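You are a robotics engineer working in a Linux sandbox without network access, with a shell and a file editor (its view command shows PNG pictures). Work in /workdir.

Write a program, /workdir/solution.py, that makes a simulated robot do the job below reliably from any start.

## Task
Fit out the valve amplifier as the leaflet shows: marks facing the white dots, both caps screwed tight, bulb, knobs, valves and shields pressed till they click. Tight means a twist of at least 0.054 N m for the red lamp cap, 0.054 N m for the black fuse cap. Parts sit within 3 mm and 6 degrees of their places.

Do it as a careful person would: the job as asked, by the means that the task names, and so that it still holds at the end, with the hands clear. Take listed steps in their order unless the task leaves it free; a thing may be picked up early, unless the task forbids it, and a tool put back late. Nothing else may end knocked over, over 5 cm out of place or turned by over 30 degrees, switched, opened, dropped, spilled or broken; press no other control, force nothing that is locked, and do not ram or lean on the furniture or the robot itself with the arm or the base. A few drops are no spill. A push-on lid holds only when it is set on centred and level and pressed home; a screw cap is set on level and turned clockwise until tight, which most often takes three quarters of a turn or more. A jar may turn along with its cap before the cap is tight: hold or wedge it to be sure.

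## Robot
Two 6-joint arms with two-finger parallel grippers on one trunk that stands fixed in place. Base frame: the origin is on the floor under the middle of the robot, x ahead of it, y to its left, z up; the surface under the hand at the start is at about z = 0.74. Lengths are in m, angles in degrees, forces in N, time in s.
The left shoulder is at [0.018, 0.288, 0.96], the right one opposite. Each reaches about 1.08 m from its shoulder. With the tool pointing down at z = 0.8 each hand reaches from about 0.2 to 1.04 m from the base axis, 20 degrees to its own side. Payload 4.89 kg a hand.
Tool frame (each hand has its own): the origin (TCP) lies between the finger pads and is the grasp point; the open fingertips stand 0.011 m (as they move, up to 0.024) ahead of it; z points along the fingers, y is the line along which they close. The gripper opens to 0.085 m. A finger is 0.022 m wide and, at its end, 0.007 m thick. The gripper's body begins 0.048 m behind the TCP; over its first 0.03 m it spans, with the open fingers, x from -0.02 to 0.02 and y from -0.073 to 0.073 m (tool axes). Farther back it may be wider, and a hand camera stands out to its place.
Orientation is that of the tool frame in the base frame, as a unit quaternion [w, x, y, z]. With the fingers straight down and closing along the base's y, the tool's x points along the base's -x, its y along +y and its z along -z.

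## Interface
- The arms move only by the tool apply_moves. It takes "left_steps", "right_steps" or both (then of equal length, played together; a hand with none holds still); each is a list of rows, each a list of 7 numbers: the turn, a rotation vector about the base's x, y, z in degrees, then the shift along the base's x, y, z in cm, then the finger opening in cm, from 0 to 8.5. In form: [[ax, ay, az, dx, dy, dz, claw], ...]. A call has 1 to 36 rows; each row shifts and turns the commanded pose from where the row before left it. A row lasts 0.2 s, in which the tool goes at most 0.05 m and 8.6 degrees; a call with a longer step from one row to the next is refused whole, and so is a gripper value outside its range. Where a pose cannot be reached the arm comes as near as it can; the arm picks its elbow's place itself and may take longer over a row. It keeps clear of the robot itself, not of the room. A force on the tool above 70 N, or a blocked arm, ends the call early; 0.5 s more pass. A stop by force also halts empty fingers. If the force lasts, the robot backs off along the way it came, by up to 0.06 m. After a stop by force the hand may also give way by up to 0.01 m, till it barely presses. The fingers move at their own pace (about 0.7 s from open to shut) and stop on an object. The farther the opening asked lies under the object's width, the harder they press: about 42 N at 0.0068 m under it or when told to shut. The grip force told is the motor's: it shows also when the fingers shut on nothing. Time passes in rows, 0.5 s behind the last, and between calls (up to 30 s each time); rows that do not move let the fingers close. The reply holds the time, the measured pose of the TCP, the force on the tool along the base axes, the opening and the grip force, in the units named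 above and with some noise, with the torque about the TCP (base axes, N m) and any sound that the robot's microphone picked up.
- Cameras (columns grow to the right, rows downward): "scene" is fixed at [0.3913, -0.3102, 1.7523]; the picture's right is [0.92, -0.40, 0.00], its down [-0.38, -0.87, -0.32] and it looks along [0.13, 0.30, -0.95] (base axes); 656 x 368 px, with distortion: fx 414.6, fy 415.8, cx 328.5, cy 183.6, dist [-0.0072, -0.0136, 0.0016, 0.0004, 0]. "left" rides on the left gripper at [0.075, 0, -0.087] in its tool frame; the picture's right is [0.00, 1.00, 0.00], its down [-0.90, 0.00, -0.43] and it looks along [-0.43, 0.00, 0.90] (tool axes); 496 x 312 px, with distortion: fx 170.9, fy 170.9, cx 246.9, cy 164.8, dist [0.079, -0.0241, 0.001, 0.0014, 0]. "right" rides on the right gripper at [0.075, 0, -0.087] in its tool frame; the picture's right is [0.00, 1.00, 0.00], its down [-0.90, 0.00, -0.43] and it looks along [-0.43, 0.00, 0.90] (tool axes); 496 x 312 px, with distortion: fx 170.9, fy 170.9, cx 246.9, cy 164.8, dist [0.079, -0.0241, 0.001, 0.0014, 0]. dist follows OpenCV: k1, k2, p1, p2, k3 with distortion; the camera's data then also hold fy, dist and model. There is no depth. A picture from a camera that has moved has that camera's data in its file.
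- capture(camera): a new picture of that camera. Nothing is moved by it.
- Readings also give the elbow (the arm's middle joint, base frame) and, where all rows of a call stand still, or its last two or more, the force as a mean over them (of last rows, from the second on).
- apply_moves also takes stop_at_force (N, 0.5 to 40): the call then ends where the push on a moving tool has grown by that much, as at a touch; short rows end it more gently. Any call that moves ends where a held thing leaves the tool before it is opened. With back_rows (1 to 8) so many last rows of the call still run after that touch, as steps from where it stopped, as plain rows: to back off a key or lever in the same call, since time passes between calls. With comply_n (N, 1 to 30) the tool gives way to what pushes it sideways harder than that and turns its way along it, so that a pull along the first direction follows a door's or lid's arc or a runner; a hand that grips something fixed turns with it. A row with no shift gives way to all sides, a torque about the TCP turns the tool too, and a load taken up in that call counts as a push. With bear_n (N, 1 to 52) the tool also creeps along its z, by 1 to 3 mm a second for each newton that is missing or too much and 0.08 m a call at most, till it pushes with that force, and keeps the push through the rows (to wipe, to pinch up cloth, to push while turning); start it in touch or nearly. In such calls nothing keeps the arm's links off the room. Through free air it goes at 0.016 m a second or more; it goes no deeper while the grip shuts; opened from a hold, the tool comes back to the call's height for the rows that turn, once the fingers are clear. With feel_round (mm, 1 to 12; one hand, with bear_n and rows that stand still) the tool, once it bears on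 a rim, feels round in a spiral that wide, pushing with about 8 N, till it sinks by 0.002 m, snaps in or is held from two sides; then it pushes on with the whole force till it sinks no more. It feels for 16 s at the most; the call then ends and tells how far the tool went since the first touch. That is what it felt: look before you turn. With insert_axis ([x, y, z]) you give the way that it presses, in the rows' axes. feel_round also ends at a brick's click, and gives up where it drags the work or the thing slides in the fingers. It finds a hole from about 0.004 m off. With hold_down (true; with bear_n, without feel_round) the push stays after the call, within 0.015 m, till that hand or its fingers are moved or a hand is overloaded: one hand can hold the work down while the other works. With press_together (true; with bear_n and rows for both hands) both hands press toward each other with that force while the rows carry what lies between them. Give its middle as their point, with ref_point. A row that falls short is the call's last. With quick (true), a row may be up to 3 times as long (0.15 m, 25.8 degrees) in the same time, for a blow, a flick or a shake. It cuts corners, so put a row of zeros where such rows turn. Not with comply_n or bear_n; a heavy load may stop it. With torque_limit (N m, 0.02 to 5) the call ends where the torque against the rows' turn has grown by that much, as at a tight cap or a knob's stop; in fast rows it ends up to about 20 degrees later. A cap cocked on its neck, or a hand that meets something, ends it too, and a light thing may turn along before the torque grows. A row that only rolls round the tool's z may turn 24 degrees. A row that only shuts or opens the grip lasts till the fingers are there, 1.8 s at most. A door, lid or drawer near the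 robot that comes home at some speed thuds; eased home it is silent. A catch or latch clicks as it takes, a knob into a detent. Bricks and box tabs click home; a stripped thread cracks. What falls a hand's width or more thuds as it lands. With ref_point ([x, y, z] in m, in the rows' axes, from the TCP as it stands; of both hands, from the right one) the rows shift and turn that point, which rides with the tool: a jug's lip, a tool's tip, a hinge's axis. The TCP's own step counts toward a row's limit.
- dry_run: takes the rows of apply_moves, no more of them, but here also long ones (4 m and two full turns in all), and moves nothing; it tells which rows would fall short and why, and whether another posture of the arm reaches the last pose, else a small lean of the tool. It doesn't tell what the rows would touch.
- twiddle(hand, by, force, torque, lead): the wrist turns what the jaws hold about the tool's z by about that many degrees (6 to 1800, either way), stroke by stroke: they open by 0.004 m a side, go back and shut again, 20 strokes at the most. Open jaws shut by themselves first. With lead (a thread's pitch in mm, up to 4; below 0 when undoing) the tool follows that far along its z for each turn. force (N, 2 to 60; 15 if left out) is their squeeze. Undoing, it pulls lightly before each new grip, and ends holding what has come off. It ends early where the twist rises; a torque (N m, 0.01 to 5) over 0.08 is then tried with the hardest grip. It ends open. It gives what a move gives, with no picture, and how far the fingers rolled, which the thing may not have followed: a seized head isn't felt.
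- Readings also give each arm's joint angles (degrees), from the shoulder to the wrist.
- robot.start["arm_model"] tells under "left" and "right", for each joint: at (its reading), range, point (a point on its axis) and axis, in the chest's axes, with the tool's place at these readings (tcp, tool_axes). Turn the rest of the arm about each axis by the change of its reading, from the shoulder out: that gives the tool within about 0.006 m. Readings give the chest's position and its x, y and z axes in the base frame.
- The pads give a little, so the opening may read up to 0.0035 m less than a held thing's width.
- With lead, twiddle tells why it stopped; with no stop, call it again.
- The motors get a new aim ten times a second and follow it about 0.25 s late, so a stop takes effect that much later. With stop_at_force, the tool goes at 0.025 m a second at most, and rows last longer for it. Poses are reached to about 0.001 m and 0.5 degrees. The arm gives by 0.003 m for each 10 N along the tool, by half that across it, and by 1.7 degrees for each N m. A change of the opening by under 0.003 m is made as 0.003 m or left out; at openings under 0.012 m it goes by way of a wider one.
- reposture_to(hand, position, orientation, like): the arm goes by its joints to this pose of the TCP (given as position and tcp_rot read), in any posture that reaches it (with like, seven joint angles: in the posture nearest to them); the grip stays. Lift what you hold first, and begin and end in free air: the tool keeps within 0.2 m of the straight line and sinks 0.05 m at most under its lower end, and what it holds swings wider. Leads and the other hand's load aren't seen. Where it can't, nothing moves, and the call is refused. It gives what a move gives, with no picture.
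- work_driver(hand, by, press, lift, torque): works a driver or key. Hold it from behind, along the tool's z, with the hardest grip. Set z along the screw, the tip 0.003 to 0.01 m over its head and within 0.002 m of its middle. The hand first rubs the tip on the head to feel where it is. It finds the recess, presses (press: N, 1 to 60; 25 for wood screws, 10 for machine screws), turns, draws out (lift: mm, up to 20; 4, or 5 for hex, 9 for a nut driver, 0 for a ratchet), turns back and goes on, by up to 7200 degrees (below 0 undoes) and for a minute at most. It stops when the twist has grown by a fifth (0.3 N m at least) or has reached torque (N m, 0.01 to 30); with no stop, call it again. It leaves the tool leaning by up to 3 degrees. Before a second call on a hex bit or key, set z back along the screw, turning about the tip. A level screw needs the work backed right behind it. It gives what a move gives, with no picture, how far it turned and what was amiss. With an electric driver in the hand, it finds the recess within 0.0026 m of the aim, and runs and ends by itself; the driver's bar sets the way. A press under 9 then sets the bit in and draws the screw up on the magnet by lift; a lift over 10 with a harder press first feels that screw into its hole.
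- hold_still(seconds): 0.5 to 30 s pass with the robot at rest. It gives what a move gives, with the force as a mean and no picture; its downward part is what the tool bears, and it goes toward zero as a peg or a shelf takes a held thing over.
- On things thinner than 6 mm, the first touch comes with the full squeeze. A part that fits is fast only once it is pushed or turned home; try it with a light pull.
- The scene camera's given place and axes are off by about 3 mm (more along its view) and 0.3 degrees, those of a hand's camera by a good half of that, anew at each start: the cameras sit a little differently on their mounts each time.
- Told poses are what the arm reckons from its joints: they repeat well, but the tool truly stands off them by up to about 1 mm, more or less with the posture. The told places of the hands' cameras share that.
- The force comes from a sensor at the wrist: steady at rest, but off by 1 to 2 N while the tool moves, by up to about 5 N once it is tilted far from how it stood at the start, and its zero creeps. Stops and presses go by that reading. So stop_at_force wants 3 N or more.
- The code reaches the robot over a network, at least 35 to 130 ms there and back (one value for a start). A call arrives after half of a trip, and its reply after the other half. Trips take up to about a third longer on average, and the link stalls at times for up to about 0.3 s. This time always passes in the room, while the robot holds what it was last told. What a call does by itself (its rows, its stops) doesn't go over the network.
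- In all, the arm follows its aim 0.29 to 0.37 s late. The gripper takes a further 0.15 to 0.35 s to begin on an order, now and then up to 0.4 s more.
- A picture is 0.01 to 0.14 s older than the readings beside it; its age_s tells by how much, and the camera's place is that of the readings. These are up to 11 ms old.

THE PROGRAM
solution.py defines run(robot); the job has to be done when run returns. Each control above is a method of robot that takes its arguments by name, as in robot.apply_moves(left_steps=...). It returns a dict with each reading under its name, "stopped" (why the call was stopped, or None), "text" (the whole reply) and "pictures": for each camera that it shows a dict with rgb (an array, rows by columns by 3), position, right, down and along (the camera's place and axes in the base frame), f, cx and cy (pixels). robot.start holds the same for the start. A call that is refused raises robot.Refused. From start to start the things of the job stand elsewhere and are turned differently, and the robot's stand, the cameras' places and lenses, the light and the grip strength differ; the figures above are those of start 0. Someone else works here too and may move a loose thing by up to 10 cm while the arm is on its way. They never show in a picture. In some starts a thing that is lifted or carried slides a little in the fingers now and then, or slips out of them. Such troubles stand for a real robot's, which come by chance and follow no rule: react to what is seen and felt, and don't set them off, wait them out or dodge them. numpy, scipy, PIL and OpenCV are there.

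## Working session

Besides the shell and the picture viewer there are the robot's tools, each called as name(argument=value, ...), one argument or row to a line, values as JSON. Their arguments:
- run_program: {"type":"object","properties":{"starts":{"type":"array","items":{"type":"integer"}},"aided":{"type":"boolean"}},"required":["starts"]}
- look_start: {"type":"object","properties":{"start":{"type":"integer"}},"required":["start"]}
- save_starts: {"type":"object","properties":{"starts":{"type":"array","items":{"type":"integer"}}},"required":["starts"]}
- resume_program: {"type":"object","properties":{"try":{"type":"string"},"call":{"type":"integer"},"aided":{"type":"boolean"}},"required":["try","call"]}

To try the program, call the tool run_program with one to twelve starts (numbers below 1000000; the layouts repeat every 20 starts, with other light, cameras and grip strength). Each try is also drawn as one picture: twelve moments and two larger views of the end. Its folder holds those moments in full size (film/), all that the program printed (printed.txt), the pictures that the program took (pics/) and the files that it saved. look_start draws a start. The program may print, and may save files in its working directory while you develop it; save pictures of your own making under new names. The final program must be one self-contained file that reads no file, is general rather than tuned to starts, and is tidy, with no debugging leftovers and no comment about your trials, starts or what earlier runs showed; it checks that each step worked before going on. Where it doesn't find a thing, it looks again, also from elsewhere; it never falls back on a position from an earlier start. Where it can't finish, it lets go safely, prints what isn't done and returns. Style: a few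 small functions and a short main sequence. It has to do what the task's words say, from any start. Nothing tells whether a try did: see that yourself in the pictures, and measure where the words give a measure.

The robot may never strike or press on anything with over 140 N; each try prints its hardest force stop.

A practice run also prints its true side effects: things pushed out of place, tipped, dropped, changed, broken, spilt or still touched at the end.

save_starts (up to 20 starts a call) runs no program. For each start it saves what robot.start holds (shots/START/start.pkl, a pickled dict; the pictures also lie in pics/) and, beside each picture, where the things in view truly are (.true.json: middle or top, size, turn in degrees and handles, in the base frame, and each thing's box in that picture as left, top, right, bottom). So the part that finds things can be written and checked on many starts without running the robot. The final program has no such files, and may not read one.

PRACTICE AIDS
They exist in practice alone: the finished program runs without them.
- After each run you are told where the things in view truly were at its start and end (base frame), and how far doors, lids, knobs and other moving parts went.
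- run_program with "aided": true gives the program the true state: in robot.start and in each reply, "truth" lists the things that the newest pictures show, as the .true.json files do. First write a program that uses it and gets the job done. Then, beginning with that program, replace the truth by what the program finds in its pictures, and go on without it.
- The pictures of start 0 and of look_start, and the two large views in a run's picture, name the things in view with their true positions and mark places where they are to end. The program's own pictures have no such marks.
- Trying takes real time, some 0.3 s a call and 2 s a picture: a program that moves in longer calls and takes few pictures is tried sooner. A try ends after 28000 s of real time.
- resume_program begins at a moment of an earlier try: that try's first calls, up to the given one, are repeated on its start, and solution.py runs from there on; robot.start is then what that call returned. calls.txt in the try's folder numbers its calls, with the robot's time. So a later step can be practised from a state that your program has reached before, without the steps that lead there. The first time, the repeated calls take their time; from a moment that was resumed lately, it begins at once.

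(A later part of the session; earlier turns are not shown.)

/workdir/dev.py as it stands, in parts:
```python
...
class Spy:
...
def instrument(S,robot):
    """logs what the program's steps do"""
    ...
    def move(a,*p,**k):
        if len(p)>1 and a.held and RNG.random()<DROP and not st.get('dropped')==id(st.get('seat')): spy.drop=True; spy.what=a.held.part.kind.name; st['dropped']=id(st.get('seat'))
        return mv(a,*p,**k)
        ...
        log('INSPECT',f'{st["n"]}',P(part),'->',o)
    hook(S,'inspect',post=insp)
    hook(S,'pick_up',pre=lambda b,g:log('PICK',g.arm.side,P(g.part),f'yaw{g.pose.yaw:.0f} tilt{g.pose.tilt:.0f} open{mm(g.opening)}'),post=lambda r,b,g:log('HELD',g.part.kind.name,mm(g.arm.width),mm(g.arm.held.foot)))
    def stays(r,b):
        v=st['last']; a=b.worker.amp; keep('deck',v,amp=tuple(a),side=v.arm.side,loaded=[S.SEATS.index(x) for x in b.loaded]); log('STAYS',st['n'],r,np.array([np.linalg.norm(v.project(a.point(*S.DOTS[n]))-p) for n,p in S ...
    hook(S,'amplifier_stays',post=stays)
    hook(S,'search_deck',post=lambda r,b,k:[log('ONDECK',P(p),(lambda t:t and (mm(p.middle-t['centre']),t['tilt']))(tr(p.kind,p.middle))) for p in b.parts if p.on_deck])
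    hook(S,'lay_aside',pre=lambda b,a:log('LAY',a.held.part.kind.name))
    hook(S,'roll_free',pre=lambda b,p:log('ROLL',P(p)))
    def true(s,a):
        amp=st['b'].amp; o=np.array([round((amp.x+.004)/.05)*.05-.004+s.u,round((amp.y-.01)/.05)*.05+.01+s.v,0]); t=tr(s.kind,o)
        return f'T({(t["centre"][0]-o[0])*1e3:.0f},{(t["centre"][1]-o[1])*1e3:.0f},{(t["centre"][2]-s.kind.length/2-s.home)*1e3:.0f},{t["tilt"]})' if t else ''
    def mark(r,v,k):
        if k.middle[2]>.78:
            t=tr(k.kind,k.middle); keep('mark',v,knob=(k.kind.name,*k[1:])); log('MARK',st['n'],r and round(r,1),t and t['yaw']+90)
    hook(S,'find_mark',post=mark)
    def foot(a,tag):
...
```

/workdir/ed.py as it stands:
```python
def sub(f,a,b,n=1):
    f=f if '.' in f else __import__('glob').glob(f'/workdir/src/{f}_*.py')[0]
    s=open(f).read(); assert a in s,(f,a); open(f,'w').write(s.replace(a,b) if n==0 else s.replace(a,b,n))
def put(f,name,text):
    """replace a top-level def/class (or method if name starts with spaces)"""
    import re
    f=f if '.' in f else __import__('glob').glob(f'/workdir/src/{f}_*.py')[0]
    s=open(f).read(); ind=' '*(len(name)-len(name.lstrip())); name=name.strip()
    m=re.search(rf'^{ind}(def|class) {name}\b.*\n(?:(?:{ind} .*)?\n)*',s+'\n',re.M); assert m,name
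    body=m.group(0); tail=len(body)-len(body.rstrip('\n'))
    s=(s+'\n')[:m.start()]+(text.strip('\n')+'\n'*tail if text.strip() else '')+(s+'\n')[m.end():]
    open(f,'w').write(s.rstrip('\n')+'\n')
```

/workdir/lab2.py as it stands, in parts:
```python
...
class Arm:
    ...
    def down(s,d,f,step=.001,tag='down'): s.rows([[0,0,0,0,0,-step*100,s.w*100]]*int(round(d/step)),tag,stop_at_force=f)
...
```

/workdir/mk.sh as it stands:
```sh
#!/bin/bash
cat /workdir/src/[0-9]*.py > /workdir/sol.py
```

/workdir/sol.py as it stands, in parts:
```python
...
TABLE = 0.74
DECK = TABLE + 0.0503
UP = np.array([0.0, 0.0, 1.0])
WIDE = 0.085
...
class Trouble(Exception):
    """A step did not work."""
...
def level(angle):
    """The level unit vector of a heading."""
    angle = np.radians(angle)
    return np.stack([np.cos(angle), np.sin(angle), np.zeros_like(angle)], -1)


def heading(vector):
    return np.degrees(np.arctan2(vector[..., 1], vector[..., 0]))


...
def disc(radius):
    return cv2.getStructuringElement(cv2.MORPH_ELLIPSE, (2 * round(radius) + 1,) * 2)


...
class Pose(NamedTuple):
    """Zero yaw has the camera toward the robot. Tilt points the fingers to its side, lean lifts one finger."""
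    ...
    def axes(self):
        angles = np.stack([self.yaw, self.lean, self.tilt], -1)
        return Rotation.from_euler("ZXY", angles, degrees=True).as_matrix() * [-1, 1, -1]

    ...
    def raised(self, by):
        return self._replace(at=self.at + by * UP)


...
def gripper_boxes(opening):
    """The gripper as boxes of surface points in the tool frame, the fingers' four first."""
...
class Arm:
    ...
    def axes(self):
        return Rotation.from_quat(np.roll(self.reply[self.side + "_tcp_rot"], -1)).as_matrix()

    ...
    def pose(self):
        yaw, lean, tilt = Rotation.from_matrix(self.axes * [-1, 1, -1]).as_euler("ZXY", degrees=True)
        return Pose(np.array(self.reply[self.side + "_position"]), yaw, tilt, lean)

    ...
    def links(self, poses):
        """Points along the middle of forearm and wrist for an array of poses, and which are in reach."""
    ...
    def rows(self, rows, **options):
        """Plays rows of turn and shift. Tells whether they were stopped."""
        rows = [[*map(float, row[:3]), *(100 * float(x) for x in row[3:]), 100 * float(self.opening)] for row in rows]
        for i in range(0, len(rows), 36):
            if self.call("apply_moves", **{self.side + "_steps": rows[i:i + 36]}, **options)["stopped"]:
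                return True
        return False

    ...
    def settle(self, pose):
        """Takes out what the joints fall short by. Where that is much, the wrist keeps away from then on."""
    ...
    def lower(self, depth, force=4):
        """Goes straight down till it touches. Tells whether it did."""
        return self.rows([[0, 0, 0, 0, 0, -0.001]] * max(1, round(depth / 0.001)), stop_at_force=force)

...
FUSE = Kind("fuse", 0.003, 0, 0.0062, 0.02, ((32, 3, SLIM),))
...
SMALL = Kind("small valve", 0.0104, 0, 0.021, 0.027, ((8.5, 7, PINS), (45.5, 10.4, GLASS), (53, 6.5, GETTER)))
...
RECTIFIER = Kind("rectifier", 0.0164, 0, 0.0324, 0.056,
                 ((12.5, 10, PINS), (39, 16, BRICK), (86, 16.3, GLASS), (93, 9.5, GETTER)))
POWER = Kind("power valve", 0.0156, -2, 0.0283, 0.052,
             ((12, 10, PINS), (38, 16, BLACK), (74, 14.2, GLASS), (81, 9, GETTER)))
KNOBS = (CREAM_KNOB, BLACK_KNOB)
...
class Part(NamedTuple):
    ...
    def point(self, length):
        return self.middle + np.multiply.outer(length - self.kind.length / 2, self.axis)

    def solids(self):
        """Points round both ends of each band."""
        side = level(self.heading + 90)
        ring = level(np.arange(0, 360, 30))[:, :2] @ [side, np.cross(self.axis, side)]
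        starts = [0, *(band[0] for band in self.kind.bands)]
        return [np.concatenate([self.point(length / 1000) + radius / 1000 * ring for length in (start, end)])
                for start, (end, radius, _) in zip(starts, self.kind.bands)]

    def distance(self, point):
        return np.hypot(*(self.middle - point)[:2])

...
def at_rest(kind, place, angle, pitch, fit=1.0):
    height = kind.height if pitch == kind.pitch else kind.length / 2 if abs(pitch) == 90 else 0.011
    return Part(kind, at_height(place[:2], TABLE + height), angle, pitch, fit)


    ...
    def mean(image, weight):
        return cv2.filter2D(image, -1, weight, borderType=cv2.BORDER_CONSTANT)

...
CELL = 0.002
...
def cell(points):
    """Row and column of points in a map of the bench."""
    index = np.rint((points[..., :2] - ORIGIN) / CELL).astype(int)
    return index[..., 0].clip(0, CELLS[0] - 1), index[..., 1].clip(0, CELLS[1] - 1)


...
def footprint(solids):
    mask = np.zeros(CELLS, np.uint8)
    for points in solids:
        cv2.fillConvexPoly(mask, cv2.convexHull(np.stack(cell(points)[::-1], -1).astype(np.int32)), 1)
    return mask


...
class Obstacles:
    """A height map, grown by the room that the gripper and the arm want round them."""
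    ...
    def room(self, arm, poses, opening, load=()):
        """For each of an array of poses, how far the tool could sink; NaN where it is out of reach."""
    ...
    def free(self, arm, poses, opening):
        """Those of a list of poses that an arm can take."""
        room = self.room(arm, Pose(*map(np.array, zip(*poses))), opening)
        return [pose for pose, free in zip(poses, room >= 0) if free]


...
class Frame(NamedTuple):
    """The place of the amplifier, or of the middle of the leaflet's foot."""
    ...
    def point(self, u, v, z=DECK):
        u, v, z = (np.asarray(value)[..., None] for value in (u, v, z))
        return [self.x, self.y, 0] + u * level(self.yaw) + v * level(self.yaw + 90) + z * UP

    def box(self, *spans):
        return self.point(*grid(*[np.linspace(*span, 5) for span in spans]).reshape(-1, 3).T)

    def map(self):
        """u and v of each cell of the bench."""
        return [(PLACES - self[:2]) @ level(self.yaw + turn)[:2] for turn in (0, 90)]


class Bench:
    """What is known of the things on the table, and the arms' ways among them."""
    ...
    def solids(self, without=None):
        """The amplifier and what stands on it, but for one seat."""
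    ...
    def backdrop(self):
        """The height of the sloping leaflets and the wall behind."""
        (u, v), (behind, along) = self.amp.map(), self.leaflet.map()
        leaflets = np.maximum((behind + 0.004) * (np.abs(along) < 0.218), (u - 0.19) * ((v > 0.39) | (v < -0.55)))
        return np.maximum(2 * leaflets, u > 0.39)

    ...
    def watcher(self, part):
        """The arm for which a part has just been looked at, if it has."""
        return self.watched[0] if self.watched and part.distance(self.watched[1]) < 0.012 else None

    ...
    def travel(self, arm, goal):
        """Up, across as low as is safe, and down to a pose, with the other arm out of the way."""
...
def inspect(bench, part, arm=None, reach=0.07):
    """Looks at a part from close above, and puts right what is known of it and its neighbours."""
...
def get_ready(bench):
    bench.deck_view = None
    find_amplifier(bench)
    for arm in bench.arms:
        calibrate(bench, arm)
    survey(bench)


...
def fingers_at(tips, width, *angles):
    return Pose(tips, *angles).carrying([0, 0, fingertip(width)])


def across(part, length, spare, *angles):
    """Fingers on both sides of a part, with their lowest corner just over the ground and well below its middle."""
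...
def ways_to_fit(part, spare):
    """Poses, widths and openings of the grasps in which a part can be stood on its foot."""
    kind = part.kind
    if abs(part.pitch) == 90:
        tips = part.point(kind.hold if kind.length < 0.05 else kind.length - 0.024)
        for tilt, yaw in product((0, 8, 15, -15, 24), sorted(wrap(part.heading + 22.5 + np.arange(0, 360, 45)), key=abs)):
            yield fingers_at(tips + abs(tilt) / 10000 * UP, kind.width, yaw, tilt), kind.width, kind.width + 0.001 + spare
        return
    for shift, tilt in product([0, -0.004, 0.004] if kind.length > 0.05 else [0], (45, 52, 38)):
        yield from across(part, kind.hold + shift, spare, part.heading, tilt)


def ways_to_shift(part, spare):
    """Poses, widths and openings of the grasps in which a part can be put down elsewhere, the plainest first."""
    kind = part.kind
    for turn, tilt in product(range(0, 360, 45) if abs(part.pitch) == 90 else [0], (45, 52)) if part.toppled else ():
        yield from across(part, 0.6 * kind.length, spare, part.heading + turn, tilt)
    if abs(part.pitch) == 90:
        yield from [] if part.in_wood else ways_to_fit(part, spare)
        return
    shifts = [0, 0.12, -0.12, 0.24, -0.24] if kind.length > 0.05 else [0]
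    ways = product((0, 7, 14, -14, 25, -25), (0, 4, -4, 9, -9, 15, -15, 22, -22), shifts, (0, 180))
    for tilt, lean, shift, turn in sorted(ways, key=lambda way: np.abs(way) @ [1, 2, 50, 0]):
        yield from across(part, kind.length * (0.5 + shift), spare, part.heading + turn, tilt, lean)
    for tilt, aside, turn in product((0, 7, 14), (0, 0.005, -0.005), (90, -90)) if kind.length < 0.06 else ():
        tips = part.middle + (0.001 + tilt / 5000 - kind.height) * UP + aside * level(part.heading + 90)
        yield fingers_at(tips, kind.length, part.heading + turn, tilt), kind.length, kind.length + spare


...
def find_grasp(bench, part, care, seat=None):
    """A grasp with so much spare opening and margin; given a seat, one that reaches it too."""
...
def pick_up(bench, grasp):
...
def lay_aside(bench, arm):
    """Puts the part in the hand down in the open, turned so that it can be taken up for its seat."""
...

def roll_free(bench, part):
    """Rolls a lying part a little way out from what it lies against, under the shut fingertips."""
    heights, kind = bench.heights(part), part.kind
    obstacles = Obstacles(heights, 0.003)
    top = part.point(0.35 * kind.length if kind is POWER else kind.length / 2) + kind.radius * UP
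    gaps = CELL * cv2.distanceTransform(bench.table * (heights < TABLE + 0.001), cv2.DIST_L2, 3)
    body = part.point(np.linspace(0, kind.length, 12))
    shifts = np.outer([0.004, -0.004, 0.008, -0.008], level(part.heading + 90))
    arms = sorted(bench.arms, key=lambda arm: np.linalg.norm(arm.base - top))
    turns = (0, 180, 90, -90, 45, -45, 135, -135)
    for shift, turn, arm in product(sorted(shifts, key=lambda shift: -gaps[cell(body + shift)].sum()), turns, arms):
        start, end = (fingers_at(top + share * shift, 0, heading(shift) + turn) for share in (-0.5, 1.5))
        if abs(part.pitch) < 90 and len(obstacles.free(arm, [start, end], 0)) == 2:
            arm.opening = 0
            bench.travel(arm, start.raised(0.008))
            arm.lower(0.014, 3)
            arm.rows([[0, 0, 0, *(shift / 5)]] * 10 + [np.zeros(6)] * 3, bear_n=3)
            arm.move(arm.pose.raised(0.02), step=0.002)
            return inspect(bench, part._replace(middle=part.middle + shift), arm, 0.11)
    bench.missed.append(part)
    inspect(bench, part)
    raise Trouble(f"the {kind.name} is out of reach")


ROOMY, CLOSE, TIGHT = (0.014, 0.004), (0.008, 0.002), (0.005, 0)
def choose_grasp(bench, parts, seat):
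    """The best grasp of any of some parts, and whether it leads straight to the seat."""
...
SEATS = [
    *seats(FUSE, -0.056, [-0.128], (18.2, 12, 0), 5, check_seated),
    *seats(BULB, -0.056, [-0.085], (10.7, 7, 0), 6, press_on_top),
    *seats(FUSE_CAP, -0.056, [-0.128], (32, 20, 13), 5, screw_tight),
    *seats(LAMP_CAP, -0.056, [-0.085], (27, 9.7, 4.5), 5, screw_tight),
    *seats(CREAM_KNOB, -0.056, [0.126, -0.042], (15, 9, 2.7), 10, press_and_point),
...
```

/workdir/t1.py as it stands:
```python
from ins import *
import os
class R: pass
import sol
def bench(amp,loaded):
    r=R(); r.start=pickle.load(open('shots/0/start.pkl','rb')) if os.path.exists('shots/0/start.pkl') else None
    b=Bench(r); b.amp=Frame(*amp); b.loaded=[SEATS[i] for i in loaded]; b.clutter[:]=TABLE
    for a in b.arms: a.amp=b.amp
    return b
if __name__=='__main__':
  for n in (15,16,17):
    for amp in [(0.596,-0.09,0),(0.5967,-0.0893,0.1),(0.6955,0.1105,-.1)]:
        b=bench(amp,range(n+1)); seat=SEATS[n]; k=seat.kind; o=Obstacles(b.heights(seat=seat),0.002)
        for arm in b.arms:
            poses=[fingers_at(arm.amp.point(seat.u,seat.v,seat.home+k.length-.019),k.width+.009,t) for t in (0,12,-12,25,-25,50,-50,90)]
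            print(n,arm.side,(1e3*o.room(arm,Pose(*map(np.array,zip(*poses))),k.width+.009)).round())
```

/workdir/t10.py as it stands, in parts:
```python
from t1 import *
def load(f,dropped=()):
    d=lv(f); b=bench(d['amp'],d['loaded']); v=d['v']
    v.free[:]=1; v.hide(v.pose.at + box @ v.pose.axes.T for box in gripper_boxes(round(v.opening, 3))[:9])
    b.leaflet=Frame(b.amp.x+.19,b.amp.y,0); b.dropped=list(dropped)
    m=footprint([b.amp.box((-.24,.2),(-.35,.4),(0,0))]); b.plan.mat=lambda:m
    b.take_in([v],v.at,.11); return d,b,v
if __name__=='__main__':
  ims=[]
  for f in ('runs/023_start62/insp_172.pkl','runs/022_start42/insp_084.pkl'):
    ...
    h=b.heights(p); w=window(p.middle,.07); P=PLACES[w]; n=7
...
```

View /workdir/v/a.png

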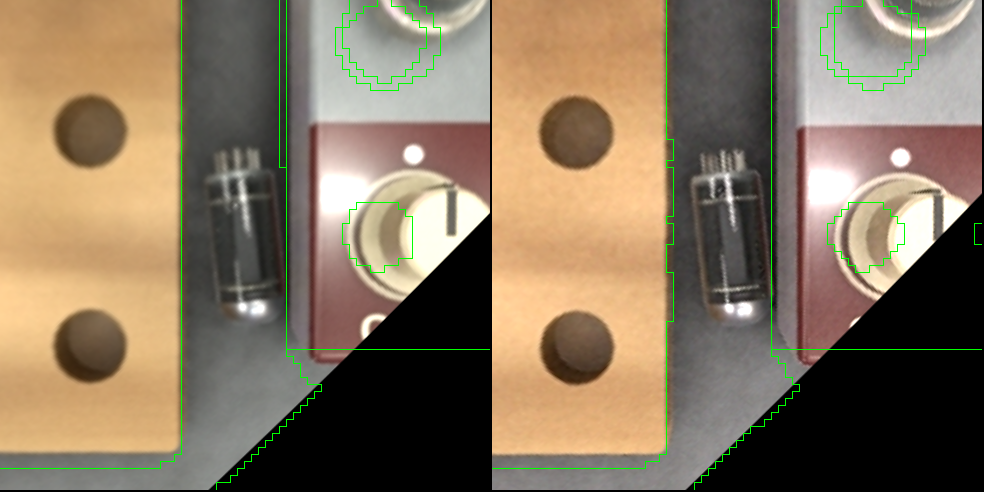

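```bash
cd /workdir && cp -r src src_ctx7 && python3 - <<'E'
from ed import *
sub('5','''    for tilt, aside, turn in product((0, 7, 14), (0, 0.005, -0.005), (90, -90)) if kind.length < 0.06 else ():
        tips = part.middle + (0.001 + tilt / 5000 - kind.height) * UP + aside * level(part.heading + 90)
        yield fingers_at(tips, kind.length, part.heading + turn, tilt), kind.length, kind.length + spare
''','''    ways = product((0, 7, 14), np.arange(-0.008, 0.009, 0.002), (0, 5, -5, 10, -10), (90, -90)) if kind.length < 0.06 else ()
    for tilt, aside, skew, turn in sorted(ways, key=lambda way: np.abs(way) @ [1, 2000, 1, 0]):
        if abs(aside) + abs(np.radians(skew)) * kind.length / 2 < 0.0085:
            tips = part.middle + (0.001 + tilt / 5000 - kind.height) * UP + aside * level(part.heading + 90)
            yield fingers_at(tips, kind.length, part.heading + turn + skew, tilt), kind.length, kind.length + spare
''')
put('5','roll_free','''def ways_to_nudge(part):
    """A lying part's shift, and where the shut fingertips start and end that roll it aside or push it along."""
    kind, along, side = part.kind, level(part.heading), level(part.heading + 90)
    top = part.point(0.35 * kind.length if kind is POWER else kind.length / 2) + kind.radius * UP
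    for shift in (0.006 * side, -0.006 * side):
        yield shift, top, top + 2 * shift
    for way, length, aside in product((along, -along), (0.03, 0.06, 0.1), (0, 0.004, -0.004, 0.008, -0.008)):
        behind = part.middle - (kind.length / 2 + 0.015) * way + aside * side + (0.003 - kind.height) * UP
        yield length * way, behind, behind + (length + 0.006) * way


def find_nudge(bench, part):
    """The nudge that wins a part the most room for the least way: the arm, the shift, and the first and last pose."""
    heights, radius = bench.heights(part), part.kind.radius
    obstacles = Obstacles(heights, 0.002)
    floor = bench.table * (heights < part.middle[2] - 0.002) * (heights > part.middle[2] - radius - 0.003)
    gaps = (CELL * cv2.distanceTransform(floor, cv2.DIST_L2, 3) - radius).clip(None, 0.015)
    body = part.point(np.linspace(radius / 2, part.kind.length - radius / 2, 12))
    now = gaps[cell(body)]

    def merit(shift):
        passed = gaps[cell(body + np.linspace(0, 1, 12)[:, None, None] * shift)]
        return (passed[-1] - now).mean() - 0.05 * np.linalg.norm(shift) if passed.min() > min(now.min(), 0) - 0.003 else -1

    for shift, *tips in sorted(ways_to_nudge(part), key=lambda way: -merit(way[0])):
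        for arm in sorted(bench.arms, key=lambda arm: np.linalg.norm(arm.base - part.middle)):
            for turn, tilt in product((0, 180, 90, -90, 45, -45, 135, -135), (0, 10)) if merit(shift) > 0 else ():
                poses = [fingers_at(point, 0, heading(shift) + turn, tilt) for point in np.linspace(*tips, 6)]
                if len(obstacles.free(arm, poses, 0)) == len(poses):
                    return arm, shift, poses[0], poses[-1]
    return None


def nudge(bench, part):
    """Gets a lying part out from what it lies against."""
    found = abs(part.pitch) < 90 and find_nudge(bench, part)
    if not found:
        bench.missed.append(part)
        inspect(bench, part)
        raise Trouble(f"the {part.kind.name} is out of reach")
    arm, shift, start, end = found
    arm.opening = 0
    bench.travel(arm, start.raised(0.03))
    arm.settle(start.raised(0.03))
    if np.linalg.norm(shift) < 0.01:
        arm.lower(0.036, 3)
        arm.rows([[0, 0, 0, *(shift / 5)]] * 10 + [np.zeros(6)] * 3, bear_n=3)
    elif not arm.move(start, step=0.002, stop_at_force=4):
        arm.move(end, step=0.003, stop_at_force=5)
    arm.move(arm.pose.raised(0.03), step=0.002)
    inspect(bench, part._replace(middle=part.middle + shift), arm, 0.11)
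''')
sub('5','            roll_free(bench, part)','            nudge(bench, part)')
E
sed -i "s/hook(S,'roll_free',pre=lambda b,p:log('ROLL',P(p)))/hook(S,'find_nudge',post=lambda r,b,p:log('ROLL',P(p),r and (r[0].side,mm(r[1]),round(float(r[2].yaw)),r[2].tilt)))/" dev.py; ./mk.sh; python3 t10.py
cat > mc.py <<'E'
# planner coverage: one part lying anywhere near the amp / rack
from t1 import *
import time
rng=np.random.default_rng(int(sys.argv[1])); N=int(sys.argv[2]); res={}
def scene(n):
    b=bench((rng.choice([.596,.646,.696]),rng.choice([-.09,.01,.11]),0),range(n)); a=b.amp
    b.leaflet=Frame(a.x+.19,a.y,0); b.table=footprint([a.box((-.24,.19),(-.35,.4),(0,0))])
    rack=Frame(*a.point(rng.uniform(-.06,.06),.151+.05+rng.uniform(.01,.07))[:2],rng.uniform(-8,8)).box((-.09,.09),(-.05,.05),(0,0))
    b.clutter=(TABLE+np.maximum(b.backdrop(),.021*footprint([rack]))).astype(np.float32); return b
for i in range(N):
    n=int(rng.integers(0,18)); k=SEATS[n].kind
    if k in KNOBS or k is FUSE: continue
    b=scene(n); a=b.amp; h=b.heights()
    for _ in range(3000):
        p=at_rest(k,a.point(rng.uniform(-.14,.19),rng.uniform(-.2,.25)),rng.choice([0,90,180,270])+rng.normal()*10,k.pitch)
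        f=footprint(p.solids())
        if h[f>0].max()<TABLE+.001 and h[cv2.dilate(f,disc(2))>0].max()>TABLE+.001: break
    b.parts=[p]; steps=[]; p0=p; t=time.time()
    for _ in range(5):
        g,direct=choose_grasp(b,[p],SEATS[n])
        if g: steps.append('G'); break
        r=find_nudge(b,p)
        if not r: steps.append('X'); break
        steps.append('r' if np.linalg.norm(r[1])<.01 else 'p'); p=p._replace(middle=p.middle+r[1]); b.parts=[p]
    s=''.join(steps); res.setdefault(k.name,[]).append(s)
    if s[-1]!='G': print(k.name,n,s,'x',a.x,'uv',(1e3*(p0.middle[:2]-a[:2])).round(),round(p0.heading),round(time.time()-t,1),flush=True)
for k,v in res.items(): print(k,{s:v.count(s) for s in set(v)})
E
(timeout 500 python3 mc.py 1 120 > v/mc1.txt &  timeout 500 python3 mc.py 2 120 > v/mc2.txt; wait); cat v/mc1.txt v/mc2.txt
```

```text
(array([0.53896241, 0.12540867, 0.7504    ]), np.int64(185), 0, np.float32(0.79273856))
[((0.014, 0.004), False), ((0.008, 0.002), True), ((0.005, 0), True)]
(array([0.53783008, 0.12402268, 0.7504    ]), np.int64(185), 0, np.float32(0.7547985))
[((0.014, 0.004), False), ((0.008, 0.002), True), ((0.005, 0), True)]
bulb 1 X x 0.696 uv [ 30. 169.] 192 1.8
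rectifier 15 rrX x 0.646 uv [127. -63.] 109 6.9
small valve {'G': 24}
power valve {'rG': 2, 'G': 11}
fuse cap {'G': 7}
rectifier {'rrG': 1, 'rrX': 1, 'G': 1}
shield {'G': 15}
lamp cap {'G': 6}
bulb {'X': 1, 'G': 8}
power valve 17 X x 0.696 uv [  26. -171.] -3 2.9
bulb 1 X x 0.596 uv [ 170. -115.] 3 1.1
bulb 1 X x 0.646 uv [-45. 175.] 59 1.1
rectifier 15 rrX x 0.696 uv [119. -99.] 261 6.9
power valve 16 X x 0.596 uv [ -38. -172.] 184 2.9
rectifier 15 rrrX x 0.696 uv [113.  22.] 272 7.5
rectifier {'rrX': 1, 'rrrX': 1, 'rG': 1, 'G': 2}
small valve {'G': 16}
shield {'G': 19}
power valve {'X': 2, 'rG': 2, 'G': 5, 'rrG': 4}
lamp cap {'G': 9}
bulb {'X': 2, 'G': 4}
fuse cap {'G': 5}
```

```bash
cd /workdir && cat > mc2.py <<'E'
from t1 import *
def scene(n,x):
    b=bench((x,.01,0),range(n)); a=b.amp
    b.leaflet=Frame(a.x+.19,a.y,0); b.table=footprint([a.box((-.24,.19),(-.35,.4),(0,0))])
    b.clutter=(TABLE+b.backdrop()).astype(np.float32); return b
def table(n,x,hs,us,vs,care=TIGHT):
    b=scene(n,x); k=SEATS[n].kind; h=b.heights(); o=Obstacles(h,care[1]); out=[]
    for hd in hs:
        p=at_rest(k,b.amp.point(0,0),hd,k.pitch); W=list(ways_to_shift(p,care[0])); rows=[]
        groups={op:Pose(*map(np.array,zip(*[w[0] for w in W if w[2]==op]))) for op in {w[2] for w in W}}
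        for u in us:
            s=''
            for v in vs:
                q=p._replace(middle=p.middle+[u,v,0])
                if h[footprint(q.solids())>0].max()>TABLE+.001: s+=' '; continue
                s+='.' if any((o.room(a,P._replace(at=P.at+[u,v,0]),op)>=0).any() for op,P in groups.items() for a in b.arms) else 'X'
            rows.append(s)
        out.append(rows)
    print(k.name,x,hs)
    for i,u in enumerate(us): print(f'{u:.3f}',' | '.join(r[i] for r in out))
if __name__=='__main__': table(int(sys.argv[1]),.646,[90,70,45,20,0],np.arange(.172,.1,-.01),np.arange(.22,-.23,-.03))
E
(timeout 550 python3 mc2.py 15 > v/mc1.txt &  timeout 550 python3 mc2.py 17 > v/mc2.txt; wait); cat v/mc1.txt v/mc2.txt
python3 - <<'E'
import json,glob,numpy as np
for s in range(20):
    f=glob.glob(f'/workdir/shots/{s}/pics/*scene*.true.json')
    if not f: continue
    t=json.load(open(f[0])); 
    if s==0: print(str(t)[:600])
E
```

```text
rectifier 0.646 [90, 70, 45, 20, 0]
0.172                  | .                |                  |                  |                 
0.162 .....XXXXXX..... | .                | .                |                  |                 
0.152 .....XXXXXX..... | .....XXXXXXX.... | .                |                  |                 
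0.142 ....XXXXXXXX.... | .....XXXXXXX.... | ................ | .                |                .
0.132 ....XXXXXXXX.... | ....XXXXXXXX.... | ..          .... | ..           ... | ..           ...
0.122 ....XXXXXXXX.... | ....XXXXXXXX.... | ..           ... | ..           ... | ..           ...
0.112 ...XXXXXXXXX.... | .            ... | .            ... | ..           ... | ..           ...
0.102 .             .. | .             .. | .            ... | ..           ... | ..           ...
power valve 0.646 [90, 70, 45, 20, 0]
0.172                . | .                |                  |                  |                 
0.162 .....XXXXXX..... | ......XXXXXX.... | .                |                  |                 
0.152 .....XXXXXX..... | ......XXXXXX.... | ................ | .                |                .
0.142 ....XXXXXXXX.... | .....XXXXXXX.... | ................ | ................ | ................
0.132 ....XXXXXXXX.... | ....XXXXXXX..... | ................ | ..           ... | ..           ...
0.122 ....XXXXXXXX.... | ....XXXXXXXX.... | ..           ... | ..           ... | ..           ...
0.112 ...XXXXXXXXXX... | ..           ... | ..           ... | ..           ... | ..           ...
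0.102 .             .. | .             .. | ..           ... | ..           ... | ..           ...
{'time_s': 0.0, 'things': [{'name': 'mains fuse', 'centre': [0.547, -0.242, 0.761], 'size': [0.006, 0.006, 0.032], 'yaw': -92.0, 'tilt': 0, 'foot_top_z': [0.745, 0.777]}, {'name': 'small valve', 'centre': [0.788, 0.139, 0.75], 'size': [0.021, 0.021, 0.053], 'yaw': -149.0, 'tilt': 90, 'foot_top_z': [0.74, 0.761], 'box': [391, 94, 406, 110]}, {'name': 'valve shield', 'centre': [0.475, -0.303, 0.755], 'size': [0.029, 0.029, 0.059], 'yaw': 75.0, 'tilt': 90, 'foot_top_z': [0.74, 0.769], 'box': [350, 297, 376, 312]}, {'name': 'small valve', 'centre': [0.708, 0.316, 0.75], 'size': [0.021, 0.021, 0.05
```

```bash
cd /workdir && python3 - <<'E'
import json,glob,numpy as np,cv2,re
im=np.full((560,900,3),255,np.uint8); L=[]
for s in range(20):
    f=glob.glob(f'/workdir/shots/{s}/pics/*scene*.true.json')
    t=json.load(open(f[0]))['things']
    c=[l for d in sorted(glob.glob(f'runs/*_start{s}/log.txt')) for l in open(d) if l.startswith('CAL')]
    if not c: print('no',s); continue
    a=np.array([float(x) for x in re.findall(r'-?\d+\.?\d*',c[-1].split(']')[0])][:2])
    for p in t:
        u,v=np.array(p['centre'][:2])-a; n=p['name']
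        col=(255,0,0) if 'power' in n or 'rect' in n else (0,160,0) if 'small' in n else (0,0,255) if 'shield' in n else (120,120,120) if 'knob' in n else (200,0,200)
        d=np.array([np.cos(np.radians(p['yaw'])),np.sin(np.radians(p['yaw']))])*p['size'][2]/2*(p['tilt']>45)
        px=lambda u,v:(int(450-v*1e3),int(260-u*1e3))
        cv2.line(im,px(u-d[0],v-d[1]),px(u+d[0],v+d[1]),col,3); cv2.circle(im,px(u,v),4,col,-1)
        if col==(255,0,0) and u>.09 and v<.2: print(s,n,round(u,3),round(v,3),p['yaw'])
cv2.rectangle(im,px(-.087,-.151),px(.095,.151),(0,0,0),1); cv2.line(im,px(.19,.21),px(.19,-.21),(0,0,0),1)
cv2.imwrite('v/a.png',im[...,::-1])
E
```

```text
1 power valve 0.155 -0.063 -9.0
3 power valve 0.153 0.161 -85.0
9 power valve 0.145 0.09 -169.0
no 10
no 12
no 14
no 15
no 16
no 17
no 18
no 19
```

View /workdir/v/a.png

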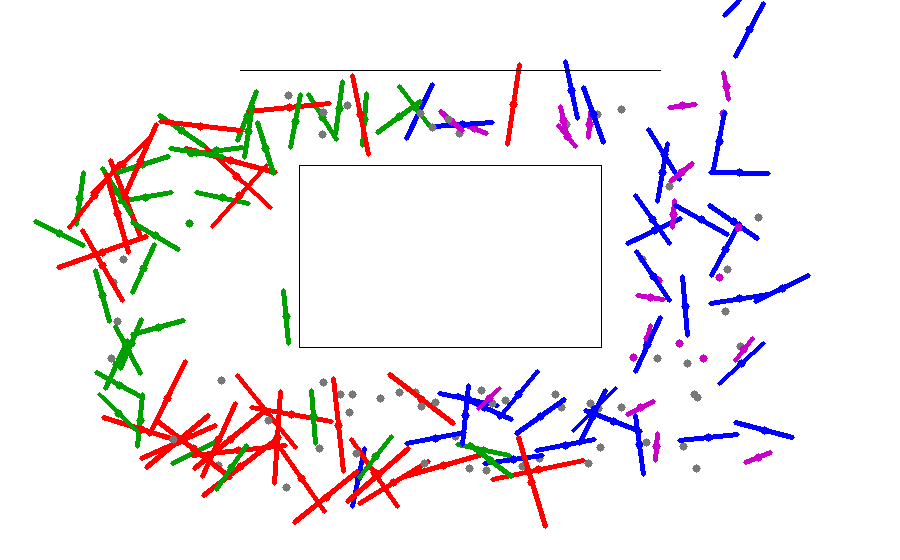

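```bash
cd /workdir && python3 - <<'E'
from ed import *
put('5','across','''def across(part, length, spare, turn, *angles):
    """Fingers on both sides of a part, with their lowest corner just over the ground and well below its middle.

    Turned askew, they bring a lying part into line as they close.
    """
    kind, aim = part.kind, Pose(part.point(length), part.heading + turn, *angles)
    sine, cosine = np.abs(level(90 - turn * (abs(part.pitch) < 90))[:2])
    opening = (2 * kind.radius + 0.022 * sine) / cosine + spare
    down, (along, aside) = aim._replace(tilt=0).axes[:, 2], np.abs(aim.axes[2, :2])
    for ground in DECK + np.array([0.002, 0.0072, 0.0124]) if part.on_deck else [TABLE]:
        depth = aim.at[2] - ground - 0.0006 - aside * (opening / 2 + 0.008)
        tips = aim.at + (0.011 * along - depth) / down[2] * down
        if depth > 0.0023 and opening < WIDE:
            yield fingers_at(tips, kind.width, *aim[1:]), kind.width, opening
''')
sub('5',"spare, part.heading, tilt)","spare, 0, tilt)")
sub('5',"0.6 * kind.length, spare, part.heading + turn, tilt)","0.6 * kind.length, spare, turn, tilt)")
sub('5',"(0.5 + shift), spare, part.heading + turn, tilt, lean)","(0.5 + shift), spare, turn, tilt, lean)")
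sub('5',"""part.heading + turn + skew, tilt), kind.length, kind.length + spare
""","""part.heading + turn + skew, tilt), kind.length, kind.length + spare
    for skew, lean, turn in product((15, -15, 30, -30, 45, -45), (0, 5, -5, 10, -10), (0, 180)) if kind.length > 0.06 else ():
        yield from across(part, kind.length / 2, spare, turn + skew, 0, lean)
""")
sub('5',".clip(None, 0.015)",".clip(None, 0.03)")
E
./mk.sh; (timeout 550 python3 mc2.py 15 > v/mc1.txt &  timeout 550 python3 mc2.py 17 > v/mc2.txt; wait); cat v/mc1.txt v/mc2.txt
```

```text
rectifier 0.646 [90, 70, 45, 20, 0]
0.172                  | .                |                  |                  |                 
0.162 .....XXXXXX..... | .                | .                |                  |                 
0.152 .....XXXXXX..... | ........XXX..... | .                |                  |                 
0.142 .....XXXXXXX.... | .........XX..... | ................ | .                |                .
0.132 ....XXXXXXXX.... | ......XXXXXX.... | ..          .... | ..           ... | ..           ...
0.122 ....XXXXXXXX.... | ....XXXXXXXX.... | ..           ... | ..           ... | ..           ...
0.112 ...XXXXXXXXX.... | .            ... | .            ... | ..           ... | ..           ...
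0.102 .             .. | .             .. | .            ... | ..           ... | ..           ...
power valve 0.646 [90, 70, 45, 20, 0]
0.172                . | .                |                  |                  |                 
0.162 .....XXXXXX..... | ........XXXX.... | .                |                  |                 
0.152 .....XXXXXX..... | ........XXX..... | ................ | .                |                .
0.142 .....XXXXXXX.... | .........XX..... | ................ | ................ | ................
0.132 ....XXXXXXXX.... | ......XXXXX..... | ................ | ..           ... | ..           ...
0.122 ....XXXXXXXX.... | ....XXXXXXXX.... | ..           ... | ..           ... | ..           ...
0.112 ...XXXXXXXXXX... | ..           ... | ..           ... | ..           ... | ..           ...
0.102 .             .. | .             .. | ..           ... | ..           ... | ..           ...
```

```bash
cd /workdir && cat > t11.py <<'E'
from mc2 import *
b=scene(15,.646); h=b.heights(); o=Obstacles(h,0)
for u,v in ((.142,-.08),(.142,.05)):
  print(u,v)
  for yaw in (0,30,45,60,90,120,135,150,180,-135,-90,-45):
    s=''
    for tilt in (-14,0,14):
      for lean in (-9,0,9):
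        pose=fingers_at(b.amp.point(u,v,TABLE+.004),.032,yaw,tilt,lean); P=Pose(*map(np.array,zip(pose))); best=None
        for a in b.arms:
            r=[(lambda p:(p[:,2]-o.near[cell(p)]).min())(pose.at+box@pose.axes.T) for box in gripper_boxes(.06)]
            l,ok=a.links(P); r.append((l[0,:,2]-o.far[cell(l[0])]).min() if ok[0] else -9)
            if best is None or min(r)>min(best): best=r
        s+='   ok   ' if min(best[4:])>=0 else f'{np.argmin(best):2d}:{max(-999,1e3*min(best)):4.0f} '
      s+='|'
    print(f'{yaw:4d}',s)
E
python3 t11.py
```

```text
0.142 -0.08
   0 11: -28 11: -24 11: -29 |11:  -6 11:  -2 11:  -7 |   ok      ok      ok   |
  30  6: -60  6: -53  6: -44 | 8: -33 11:  -2 11:  -2 |   ok      ok   10:  -3 |
  45  4: -81  4: -71  4: -61 | 4: -75  4: -66  8: -21 | 8: -33    ok    8: -21 |
  60  4: -81  4: -71  4: -62 | 4: -76  4: -66  4: -57 | 4: -74  4: -64  8: -33 |
  90  4: -81  4: -71  4: -61 | 4: -76  4: -66  4: -57 | 4: -81  4: -71  4: -61 |
 120  4: -76  4: -64  8: -33 | 4: -76  4: -66  4: -57 | 4: -81  4: -71  4: -62 |
 135 11: -11 11: -34 11: -55 | 4: -76  4: -66  8: -21 | 4: -81  4: -71  4: -61 |
 150 11: -47 11: -62 11: -79 | 9:  -9 10:  -3 11: -17 | 4: -81  4: -61  6: -44 |
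 180 11: -75 11: -70 11: -75 |10:  -9 10:  -3 10:  -6 |10: -25 10: -19 10: -22 |
-135 11: -55 11: -34  8: -33 | 8: -21  5: -66  5: -75 | 5: -61  5: -71  5: -81 |
 -90  5: -61  5: -71  5: -81 | 5: -57  5: -66  5: -76 | 5: -61  5: -71  5: -81 |
 -45  5: -61  5: -71  5: -81 | 8: -21  5: -66  5: -76 | 8: -21    ok    5: -10 |
0.142 0.05
   0 11: -18 11: -13 11: -18 |   ok      ok      ok   |   ok      ok      ok   |
  30  4: -70  4: -50  6: -33 | 6: -36  8: -21    ok   |   ok      ok   10:  -3 |
  45  4: -70  4: -60  4: -50 | 4: -65  4: -55  8: -10 | 8: -31    ok    8: -21 |
  60  4: -70  4: -60  4: -51 | 4: -65  4: -55  4: -46 | 4: -65  4: -53  8: -33 |
  90  4: -70  4: -60  4: -50 | 4: -65  4: -55  4: -46 | 4: -70  4: -60  4: -50 |
 120  4: -65  4: -53  8: -33 | 4: -65  4: -55  4: -46 | 4: -70  4: -60  4: -51 |
 135  8: -33 11: -34 11: -55 | 4: -65  4: -55  8: -10 | 4: -70  4: -60  4: -50 |
 150 11: -47 11: -62 11: -79 | 6: -36  8: -21 11: -17 | 4: -70  4: -50  6: -33 |
 180 11: -75 11: -70 11: -75 |11:  -1    ok   11:  -1 |10: -14 10:  -8 10: -14 |
-135 11: -55 11: -34  8: -31 | 8: -10  5: -55  5: -65 | 5: -50  5: -60  5: -70 |
 -90  5: -50  5: -60  5: -70 | 5: -46  5: -55  5: -65 | 5: -50  5: -60  5: -70 |
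 -45  5: -50  5: -60  5: -70 | 8: -10  5: -55  5: -65 | 8: -21    ok    8: -33 |
```

```bash
cd /workdir && python3 - <<'E'
from ed import *
sub('5',"""    for skew, lean, turn in product((15, -15, 30, -30, 45, -45), (0, 5, -5, 10, -10), (0, 180)) if kind.length > 0.06 else ():
        yield from across(part, kind.length / 2, spare, turn + skew, 0, lean)
""","""    ways = product((15, -15, 30, -30, 40, -40, 50, -50), (0, 14), (0, 4, -4, 8, -8), (0, 180)) if kind.length > 0.06 else ()
    for skew, tilt, lean, turn in ways:
        yield from across(part, kind.length / 2, spare, turn + skew, tilt, lean)
""")
E
./mk.sh; sed -i 's/\[90,70,45,20,0\],np.arange(.172,.1,-.01)/[90,80,70,58,-70],np.arange(.168,.11,-.006)/' mc2.py; (timeout 550 python3 mc2.py 15 > v/mc1.txt &  timeout 550 python3 mc2.py 17 > v/mc2.txt; wait); cat v/mc1.txt v/mc2.txt
```

```text
rectifier 0.646 [90, 80, 70, 58, -70]
0.168 ....XXXXXXXX.... | .                | .                | .                |                .
0.162 .....XXXXXX..... | .......XXXX..... | .                | .                |               ..
0.156 ......X.XXX..... | ................ | ................ | .                | ................
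0.150 ................ | ................ | ................ | ................ | ................
0.144 .....XX.XXX..... | ................ | ................ | ................ | ................
0.138 ................ | ................ | ................ | ................ | ................
0.132 ................ | ................ | ................ | ................ | ................
0.126 ....XXXXXXXX.... | ................ | ................ | ..          .... | ................
0.120 ....XXXXXXXX.... | ....XXXXXXXX.... | .           .... | .            ... | ....          ..
0.114 ....XXXXXXXX.... | ..          .... | .            ... | .            ... | ...           ..
power valve 0.646 [90, 80, 70, 58, -70]
0.168 ....XXXXXXXX.... | .                | .                | .                |                .
0.162 .....XXXXXX..... | .......XXXX..... | ........XXX..... | .                | ................
0.156 ......X.XXX..... | ................ | ................ | ................ | ................
0.150 ................ | ................ | ................ | ................ | ................
0.144 ................ | ................ | ................ | ................ | ................
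0.138 ................ | ................ | ................ | ................ | ................
0.132 ................ | ................ | ................ | ................ | ................
0.126 ....XXXXXXXX.... | ................ | ................ | ................ | ................
0.120 ....XXXXXXXX.... | ....XXXXXXXX.... | ................ | ..          .... | ................
0.114 ....XXXXXXXX.... | ..          .... | ..           ... | ..           ... | ...           ..
```

```bash
cd /workdir && cat > solution.py <<'E'
import sys; sys.path.insert(0,'/workdir')
import dev, sol, numpy as np
from sol import *
def run(robot):
    spy=dev.instrument(sol,robot); S=sol; b=Bench(spy); S.get_ready(b)
    def show(tag): print(tag,[(t['name'][:5],np.round(np.array(t['centre'][:2])-b.amp[:2],3).tolist(),t['yaw'],t['tilt']) for t in spy.truth if 'valve' in t['name'] and 'shield' not in t['name'] and np.hypot(*(np.array(t['centre'])-b.watched[1])[:2])<.09])
    def near(k,at): return min([p for p in b.parts if p.kind is k],key=lambda p:p.distance(at))
    def take(p):
        for i in range(5):
            try:
                S.inspect(b,p); p=near(p.kind,p.middle); show('before')
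                g=next((g for c in (ROOMY,CLOSE,TIGHT) for g in [find_grasp(b,p,c)] if g),None)
                if not g: S.nudge(b,p); show('nudged'); continue
                if g.arm is not b.watcher(p): S.inspect(b,p,g.arm); continue_=near(p.kind,p.middle); g=next((g for c in (ROOMY,CLOSE,TIGHT) for g in [find_grasp(b,continue_,c)] if g),g)
                print('grasp',g.arm.side,round(g.part.heading),round(g.pose.yaw),g.pose.tilt,g.pose.lean,round(g.opening,4))
                S.pick_up(b,g); print('width',g.arm.width); S.lay_aside(b,g.arm); show('laid'); print(np.round(b.laid.middle[:2]-b.amp[:2],3),b.laid.heading); return
            except Trouble as e: print(e)
    if min(p.distance(b.amp.point(.153,.161)) for p in b.parts if p.kind is POWER)<.02:
        p=near(POWER,b.amp.point(.153,.161)); S.inspect(b,p); p=near(POWER,p.middle); show('start')
        w=S.ways_to_nudge
        for i in range(2):
            S.ways_to_nudge=lambda p:[x for x in w(p) if abs(np.linalg.norm(x[0])-.1)<.001 and x[0][1]<0]
            f=S.find_nudge
            def fn(b,p):
                o=Obstacles(b.heights(p),.002)
                for shift,*tips in S.ways_to_nudge(p):
                    for arm in b.arms:
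                        for turn,tilt in product((0,180,90,-90),(0,10)):
                            poses=[fingers_at(q,0,heading(shift)+turn,tilt) for q in np.linspace(*tips,6)]
                            if len(o.free(arm,poses,0))==6: print('push',arm.side,turn,tilt); return arm,shift,poses[0],poses[-1]
            S.find_nudge=fn
            try: S.nudge(b,p); show('pushed')
            except Trouble as e: print(e)
            S.find_nudge=f; S.ways_to_nudge=w; p=near(POWER,b.watched[1])
        take(p)
    else:
        b.loaded=list(SEATS[:9]); take(near(SMALL,b.amp.point(-.057,.164)))
    w=S.ways_to_shift
    S.ways_to_shift=lambda p,s:[x for x in w(p,s) if p.kind.length<.06 or x[2]>.062]
    for k in (RECTIFIER,POWER): take(near(k,b.amp.point(-.2,0)))
E
```

```text
(no output)
```

run_program(
  starts=[3,2],
  aided=true,
)

```text
start 3: the program ran to its end; ended at 372 s after 140 calls; force stops 0; side effects: none; picture: runs/025_start3/film.png
truly, at the start (base frame, m): small valve middle [0.445, -0.08, 0.75], turned -127.0 degrees; valve shield middle [0.498, -0.074, 0.755], turned -114.0 degrees; small valve middle [0.485, 0.27, 0.75], turned -6.0 degrees; valve shield middle [0.794, -0.009, 0.755], turned 154.0 degrees; small valve middle [0.682, 0.221, 0.778], turned -90.0 degrees; valve shield middle [0.656, -0.315, 0.755], turned -28.0 degrees; power valve middle [0.798, 0.121, 0.756], turned -85.0 degrees; power valve middle [0.741, 0.288, 0.756], turned 133.0 degrees; rectifier valve middle [0.745, 0.18, 0.756], turned -105.0 degrees; cream amplifier knob middle [0.559, -0.33, 0.749], turned -57.0 degrees; black amplifier knob middle [0.584, 0.293, 0.749], turned 119.0 degrees; black amplifier knob middle [0.547,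 -0.247, 0.749], turned -24.0 degrees; black amplifier knob middle [0.485, 0.142, 0.749], turned 69.0 degrees; cream amplifier knob middle [0.523, 0.087, 0.749], turned -84.0 degrees; pilot bulb middle [0.781, -0.179, 0.745], turned -5.0 degrees; red lamp cap middle [0.733, -0.271, 0.75], turned -50.0 degrees
truly, at the end (base frame, m): mains fuse middle [0.606, -0.229, 0.761], turned -109.0 degrees; small valve middle [0.445, -0.08, 0.75], turned -127.0 degrees; valve shield middle [0.498, -0.074, 0.755], turned -114.0 degrees; small valve middle [0.485, 0.27, 0.75], turned -6.0 degrees; valve shield middle [0.786, -0.052, 0.754], turned 73.0 degrees; valve shield middle [0.656, -0.315, 0.755], turned -28.0 degrees; power valve middle [0.839, -0.078, 0.755], turned -3.0 degrees; power valve middle [0.484, 0.019, 0.755], turned -109.0 degrees; rectifier valve middle [0.47, -0.163, 0.756], turned -173.0 degrees; cream amplifier knob middle [0.559, -0.33, 0.749], turned -57.0 degrees; black amplifier knob middle [0.584, 0.293, 0.749], turned 119.0 degrees; black amplifier knob middle [0.547, -0.247, 0.749], turned -24.0 degrees; black amplifier knob middle [0.485, 0.142, 0.749], turned 69.0 degrees; cream amplifier knob middle [0.523, 0.087, 0.749], turned -84.0 degrees; pilot bulb middle [0.781, -0.179, 0.745], turned -5.0 degrees; red lamp cap middle [0.733, -0.271, 0.75], turned -50.0 degrees
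start [('power', [0.152, 0.161], -85.0, 92), ('recti', [0.099, 0.22], -105.0, 90)]
push left 90 0
pushed [('power', [0.168, 0.061], -4.0, 92)]
push left 90 0
pushed [('power', [0.193, -0.038], -3.0, 92)]
before []
grasp left 47 47 0 0 0.046
width 0.0315
laid [('power', [-0.163, 0.058], -139.0, 92)]
[-0.16   0.058] 135
before [('small', [0.036, 0.261], -90.0, 0), ('recti', [0.099, 0.22], -105.0, 90)]
grasp left 75 35 14 8 0.075
width 0.0329
laid [('recti', [-0.176, -0.123], -173.0, 90)]
[-0.172 -0.132] 135
before [('power', [-0.163, 0.058], -139.0, 92)]
grasp left 133 163 0 0 0.0637
width 0.0312
laid [('power', [-0.162, 0.059], -109.0, 92)]
[-0.158  0.058] 135

start 2: the program ran to its end; ended at 317 s after 116 calls; force stops 0; side effects: none; picture: runs/025_start2/film.png
truly, at the start (base frame, m): mains fuse middle [0.498, -0.223, 0.761], turned -95.0 degrees; small valve middle [0.587, 0.267, 0.75], turned -25.0 degrees; valve shield middle [0.625, -0.244, 0.755], turned -65.0 degrees; small valve middle [0.705, 0.194, 0.75], turned -82.0 degrees; valve shield middle [0.411, -0.229, 0.755], turned 8.0 degrees; small valve middle [0.539, 0.124, 0.75], turned -174.0 degrees; valve shield middle [0.701, -0.254, 0.755], turned -148.0 degrees; power valve middle [0.414, 0.232, 0.756], turned 114.0 degrees; power valve middle [0.381, 0.032, 0.756], turned 131.0 degrees; rectifier valve middle [0.386, -0.128, 0.756], turned -78.0 degrees; cream amplifier knob middle [0.455, -0.095, 0.749], turned 162.0 degrees; black amplifier knob middle [0.448, -0.151, 0.749], turned 153.0 degrees; black amplifier knob middle [0.544, -0.315, 0.749], turned -165.0 degrees; black amplifier knob middle [0.463, -0.005, 0.749], turned 141.0 degrees; cream amplifier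 knob middle [0.731, -0.156, 0.749], turned 35.0 degrees; pilot bulb middle [0.398, -0.348, 0.745], turned -69.0 degrees
truly, at the end (base frame, m): mains fuse middle [0.498, -0.222, 0.761], turned -94.0 degrees; small valve middle [0.437, -0.027, 0.751], turned 45.0 degrees; valve shield middle [0.625, -0.244, 0.755], turned -65.0 degrees; small valve middle [0.705, 0.194, 0.75], turned -82.0 degrees; valve shield middle [0.411, -0.229, 0.755], turned 8.0 degrees; small valve middle [0.539, 0.124, 0.75], turned -174.0 degrees; valve shield middle [0.701, -0.254, 0.755], turned -148.0 degrees; power valve middle [0.414, 0.232, 0.756], turned 114.0 degrees; power valve middle [0.447, 0.065, 0.756], turned 21.0 degrees; rectifier valve middle [0.551, -0.271, 0.757], turned 73.0 degrees; cream amplifier knob middle [0.455, -0.095, 0.749], turned 162.0 degrees; black amplifier knob middle [0.475, -0.167, 0.749], turned 151.0 degrees; black amplifier knob middle [0.544, -0.317, 0.749], turned -166.0 degrees; black amplifier knob middle [0.463, -0.005, 0.749], turned 141.0 degrees; cream amplifier knob middle [0.731, -0.156, 0.749], turned 35.0 degrees; pilot bulb middle [0.398, -0.348, 0.745], turned -69.0 degrees
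before [('small', [-0.009, 0.307], -25.0, 90)]
grasp left -25 155 25 4 0.0258
width 0.0208
laid [('small', [-0.159, 0.013], 45.0, 90), ('power', [-0.215, 0.072], 131.0, 92)]
[-0.16   0.012] 135
before [('recti', [-0.21, -0.088], -78.0, 90)]
grasp right 101 131 0 0 0.0643
width 0.0328
laid [('recti', [-0.045, -0.231], 73.0, 90)]
[-0.054 -0.266] 135
before [('small', [-0.159, 0.013], 45.0, 90), ('power', [-0.215, 0.072], 131.0, 92)]
grasp left -145 -175 0 0 0.0637
width 0.0316
laid [('small', [-0.159, 0.013], 45.0, 90), ('power', [-0.149, 0.105], 21.0, 92)]
[-0.158  0.098] 135
```

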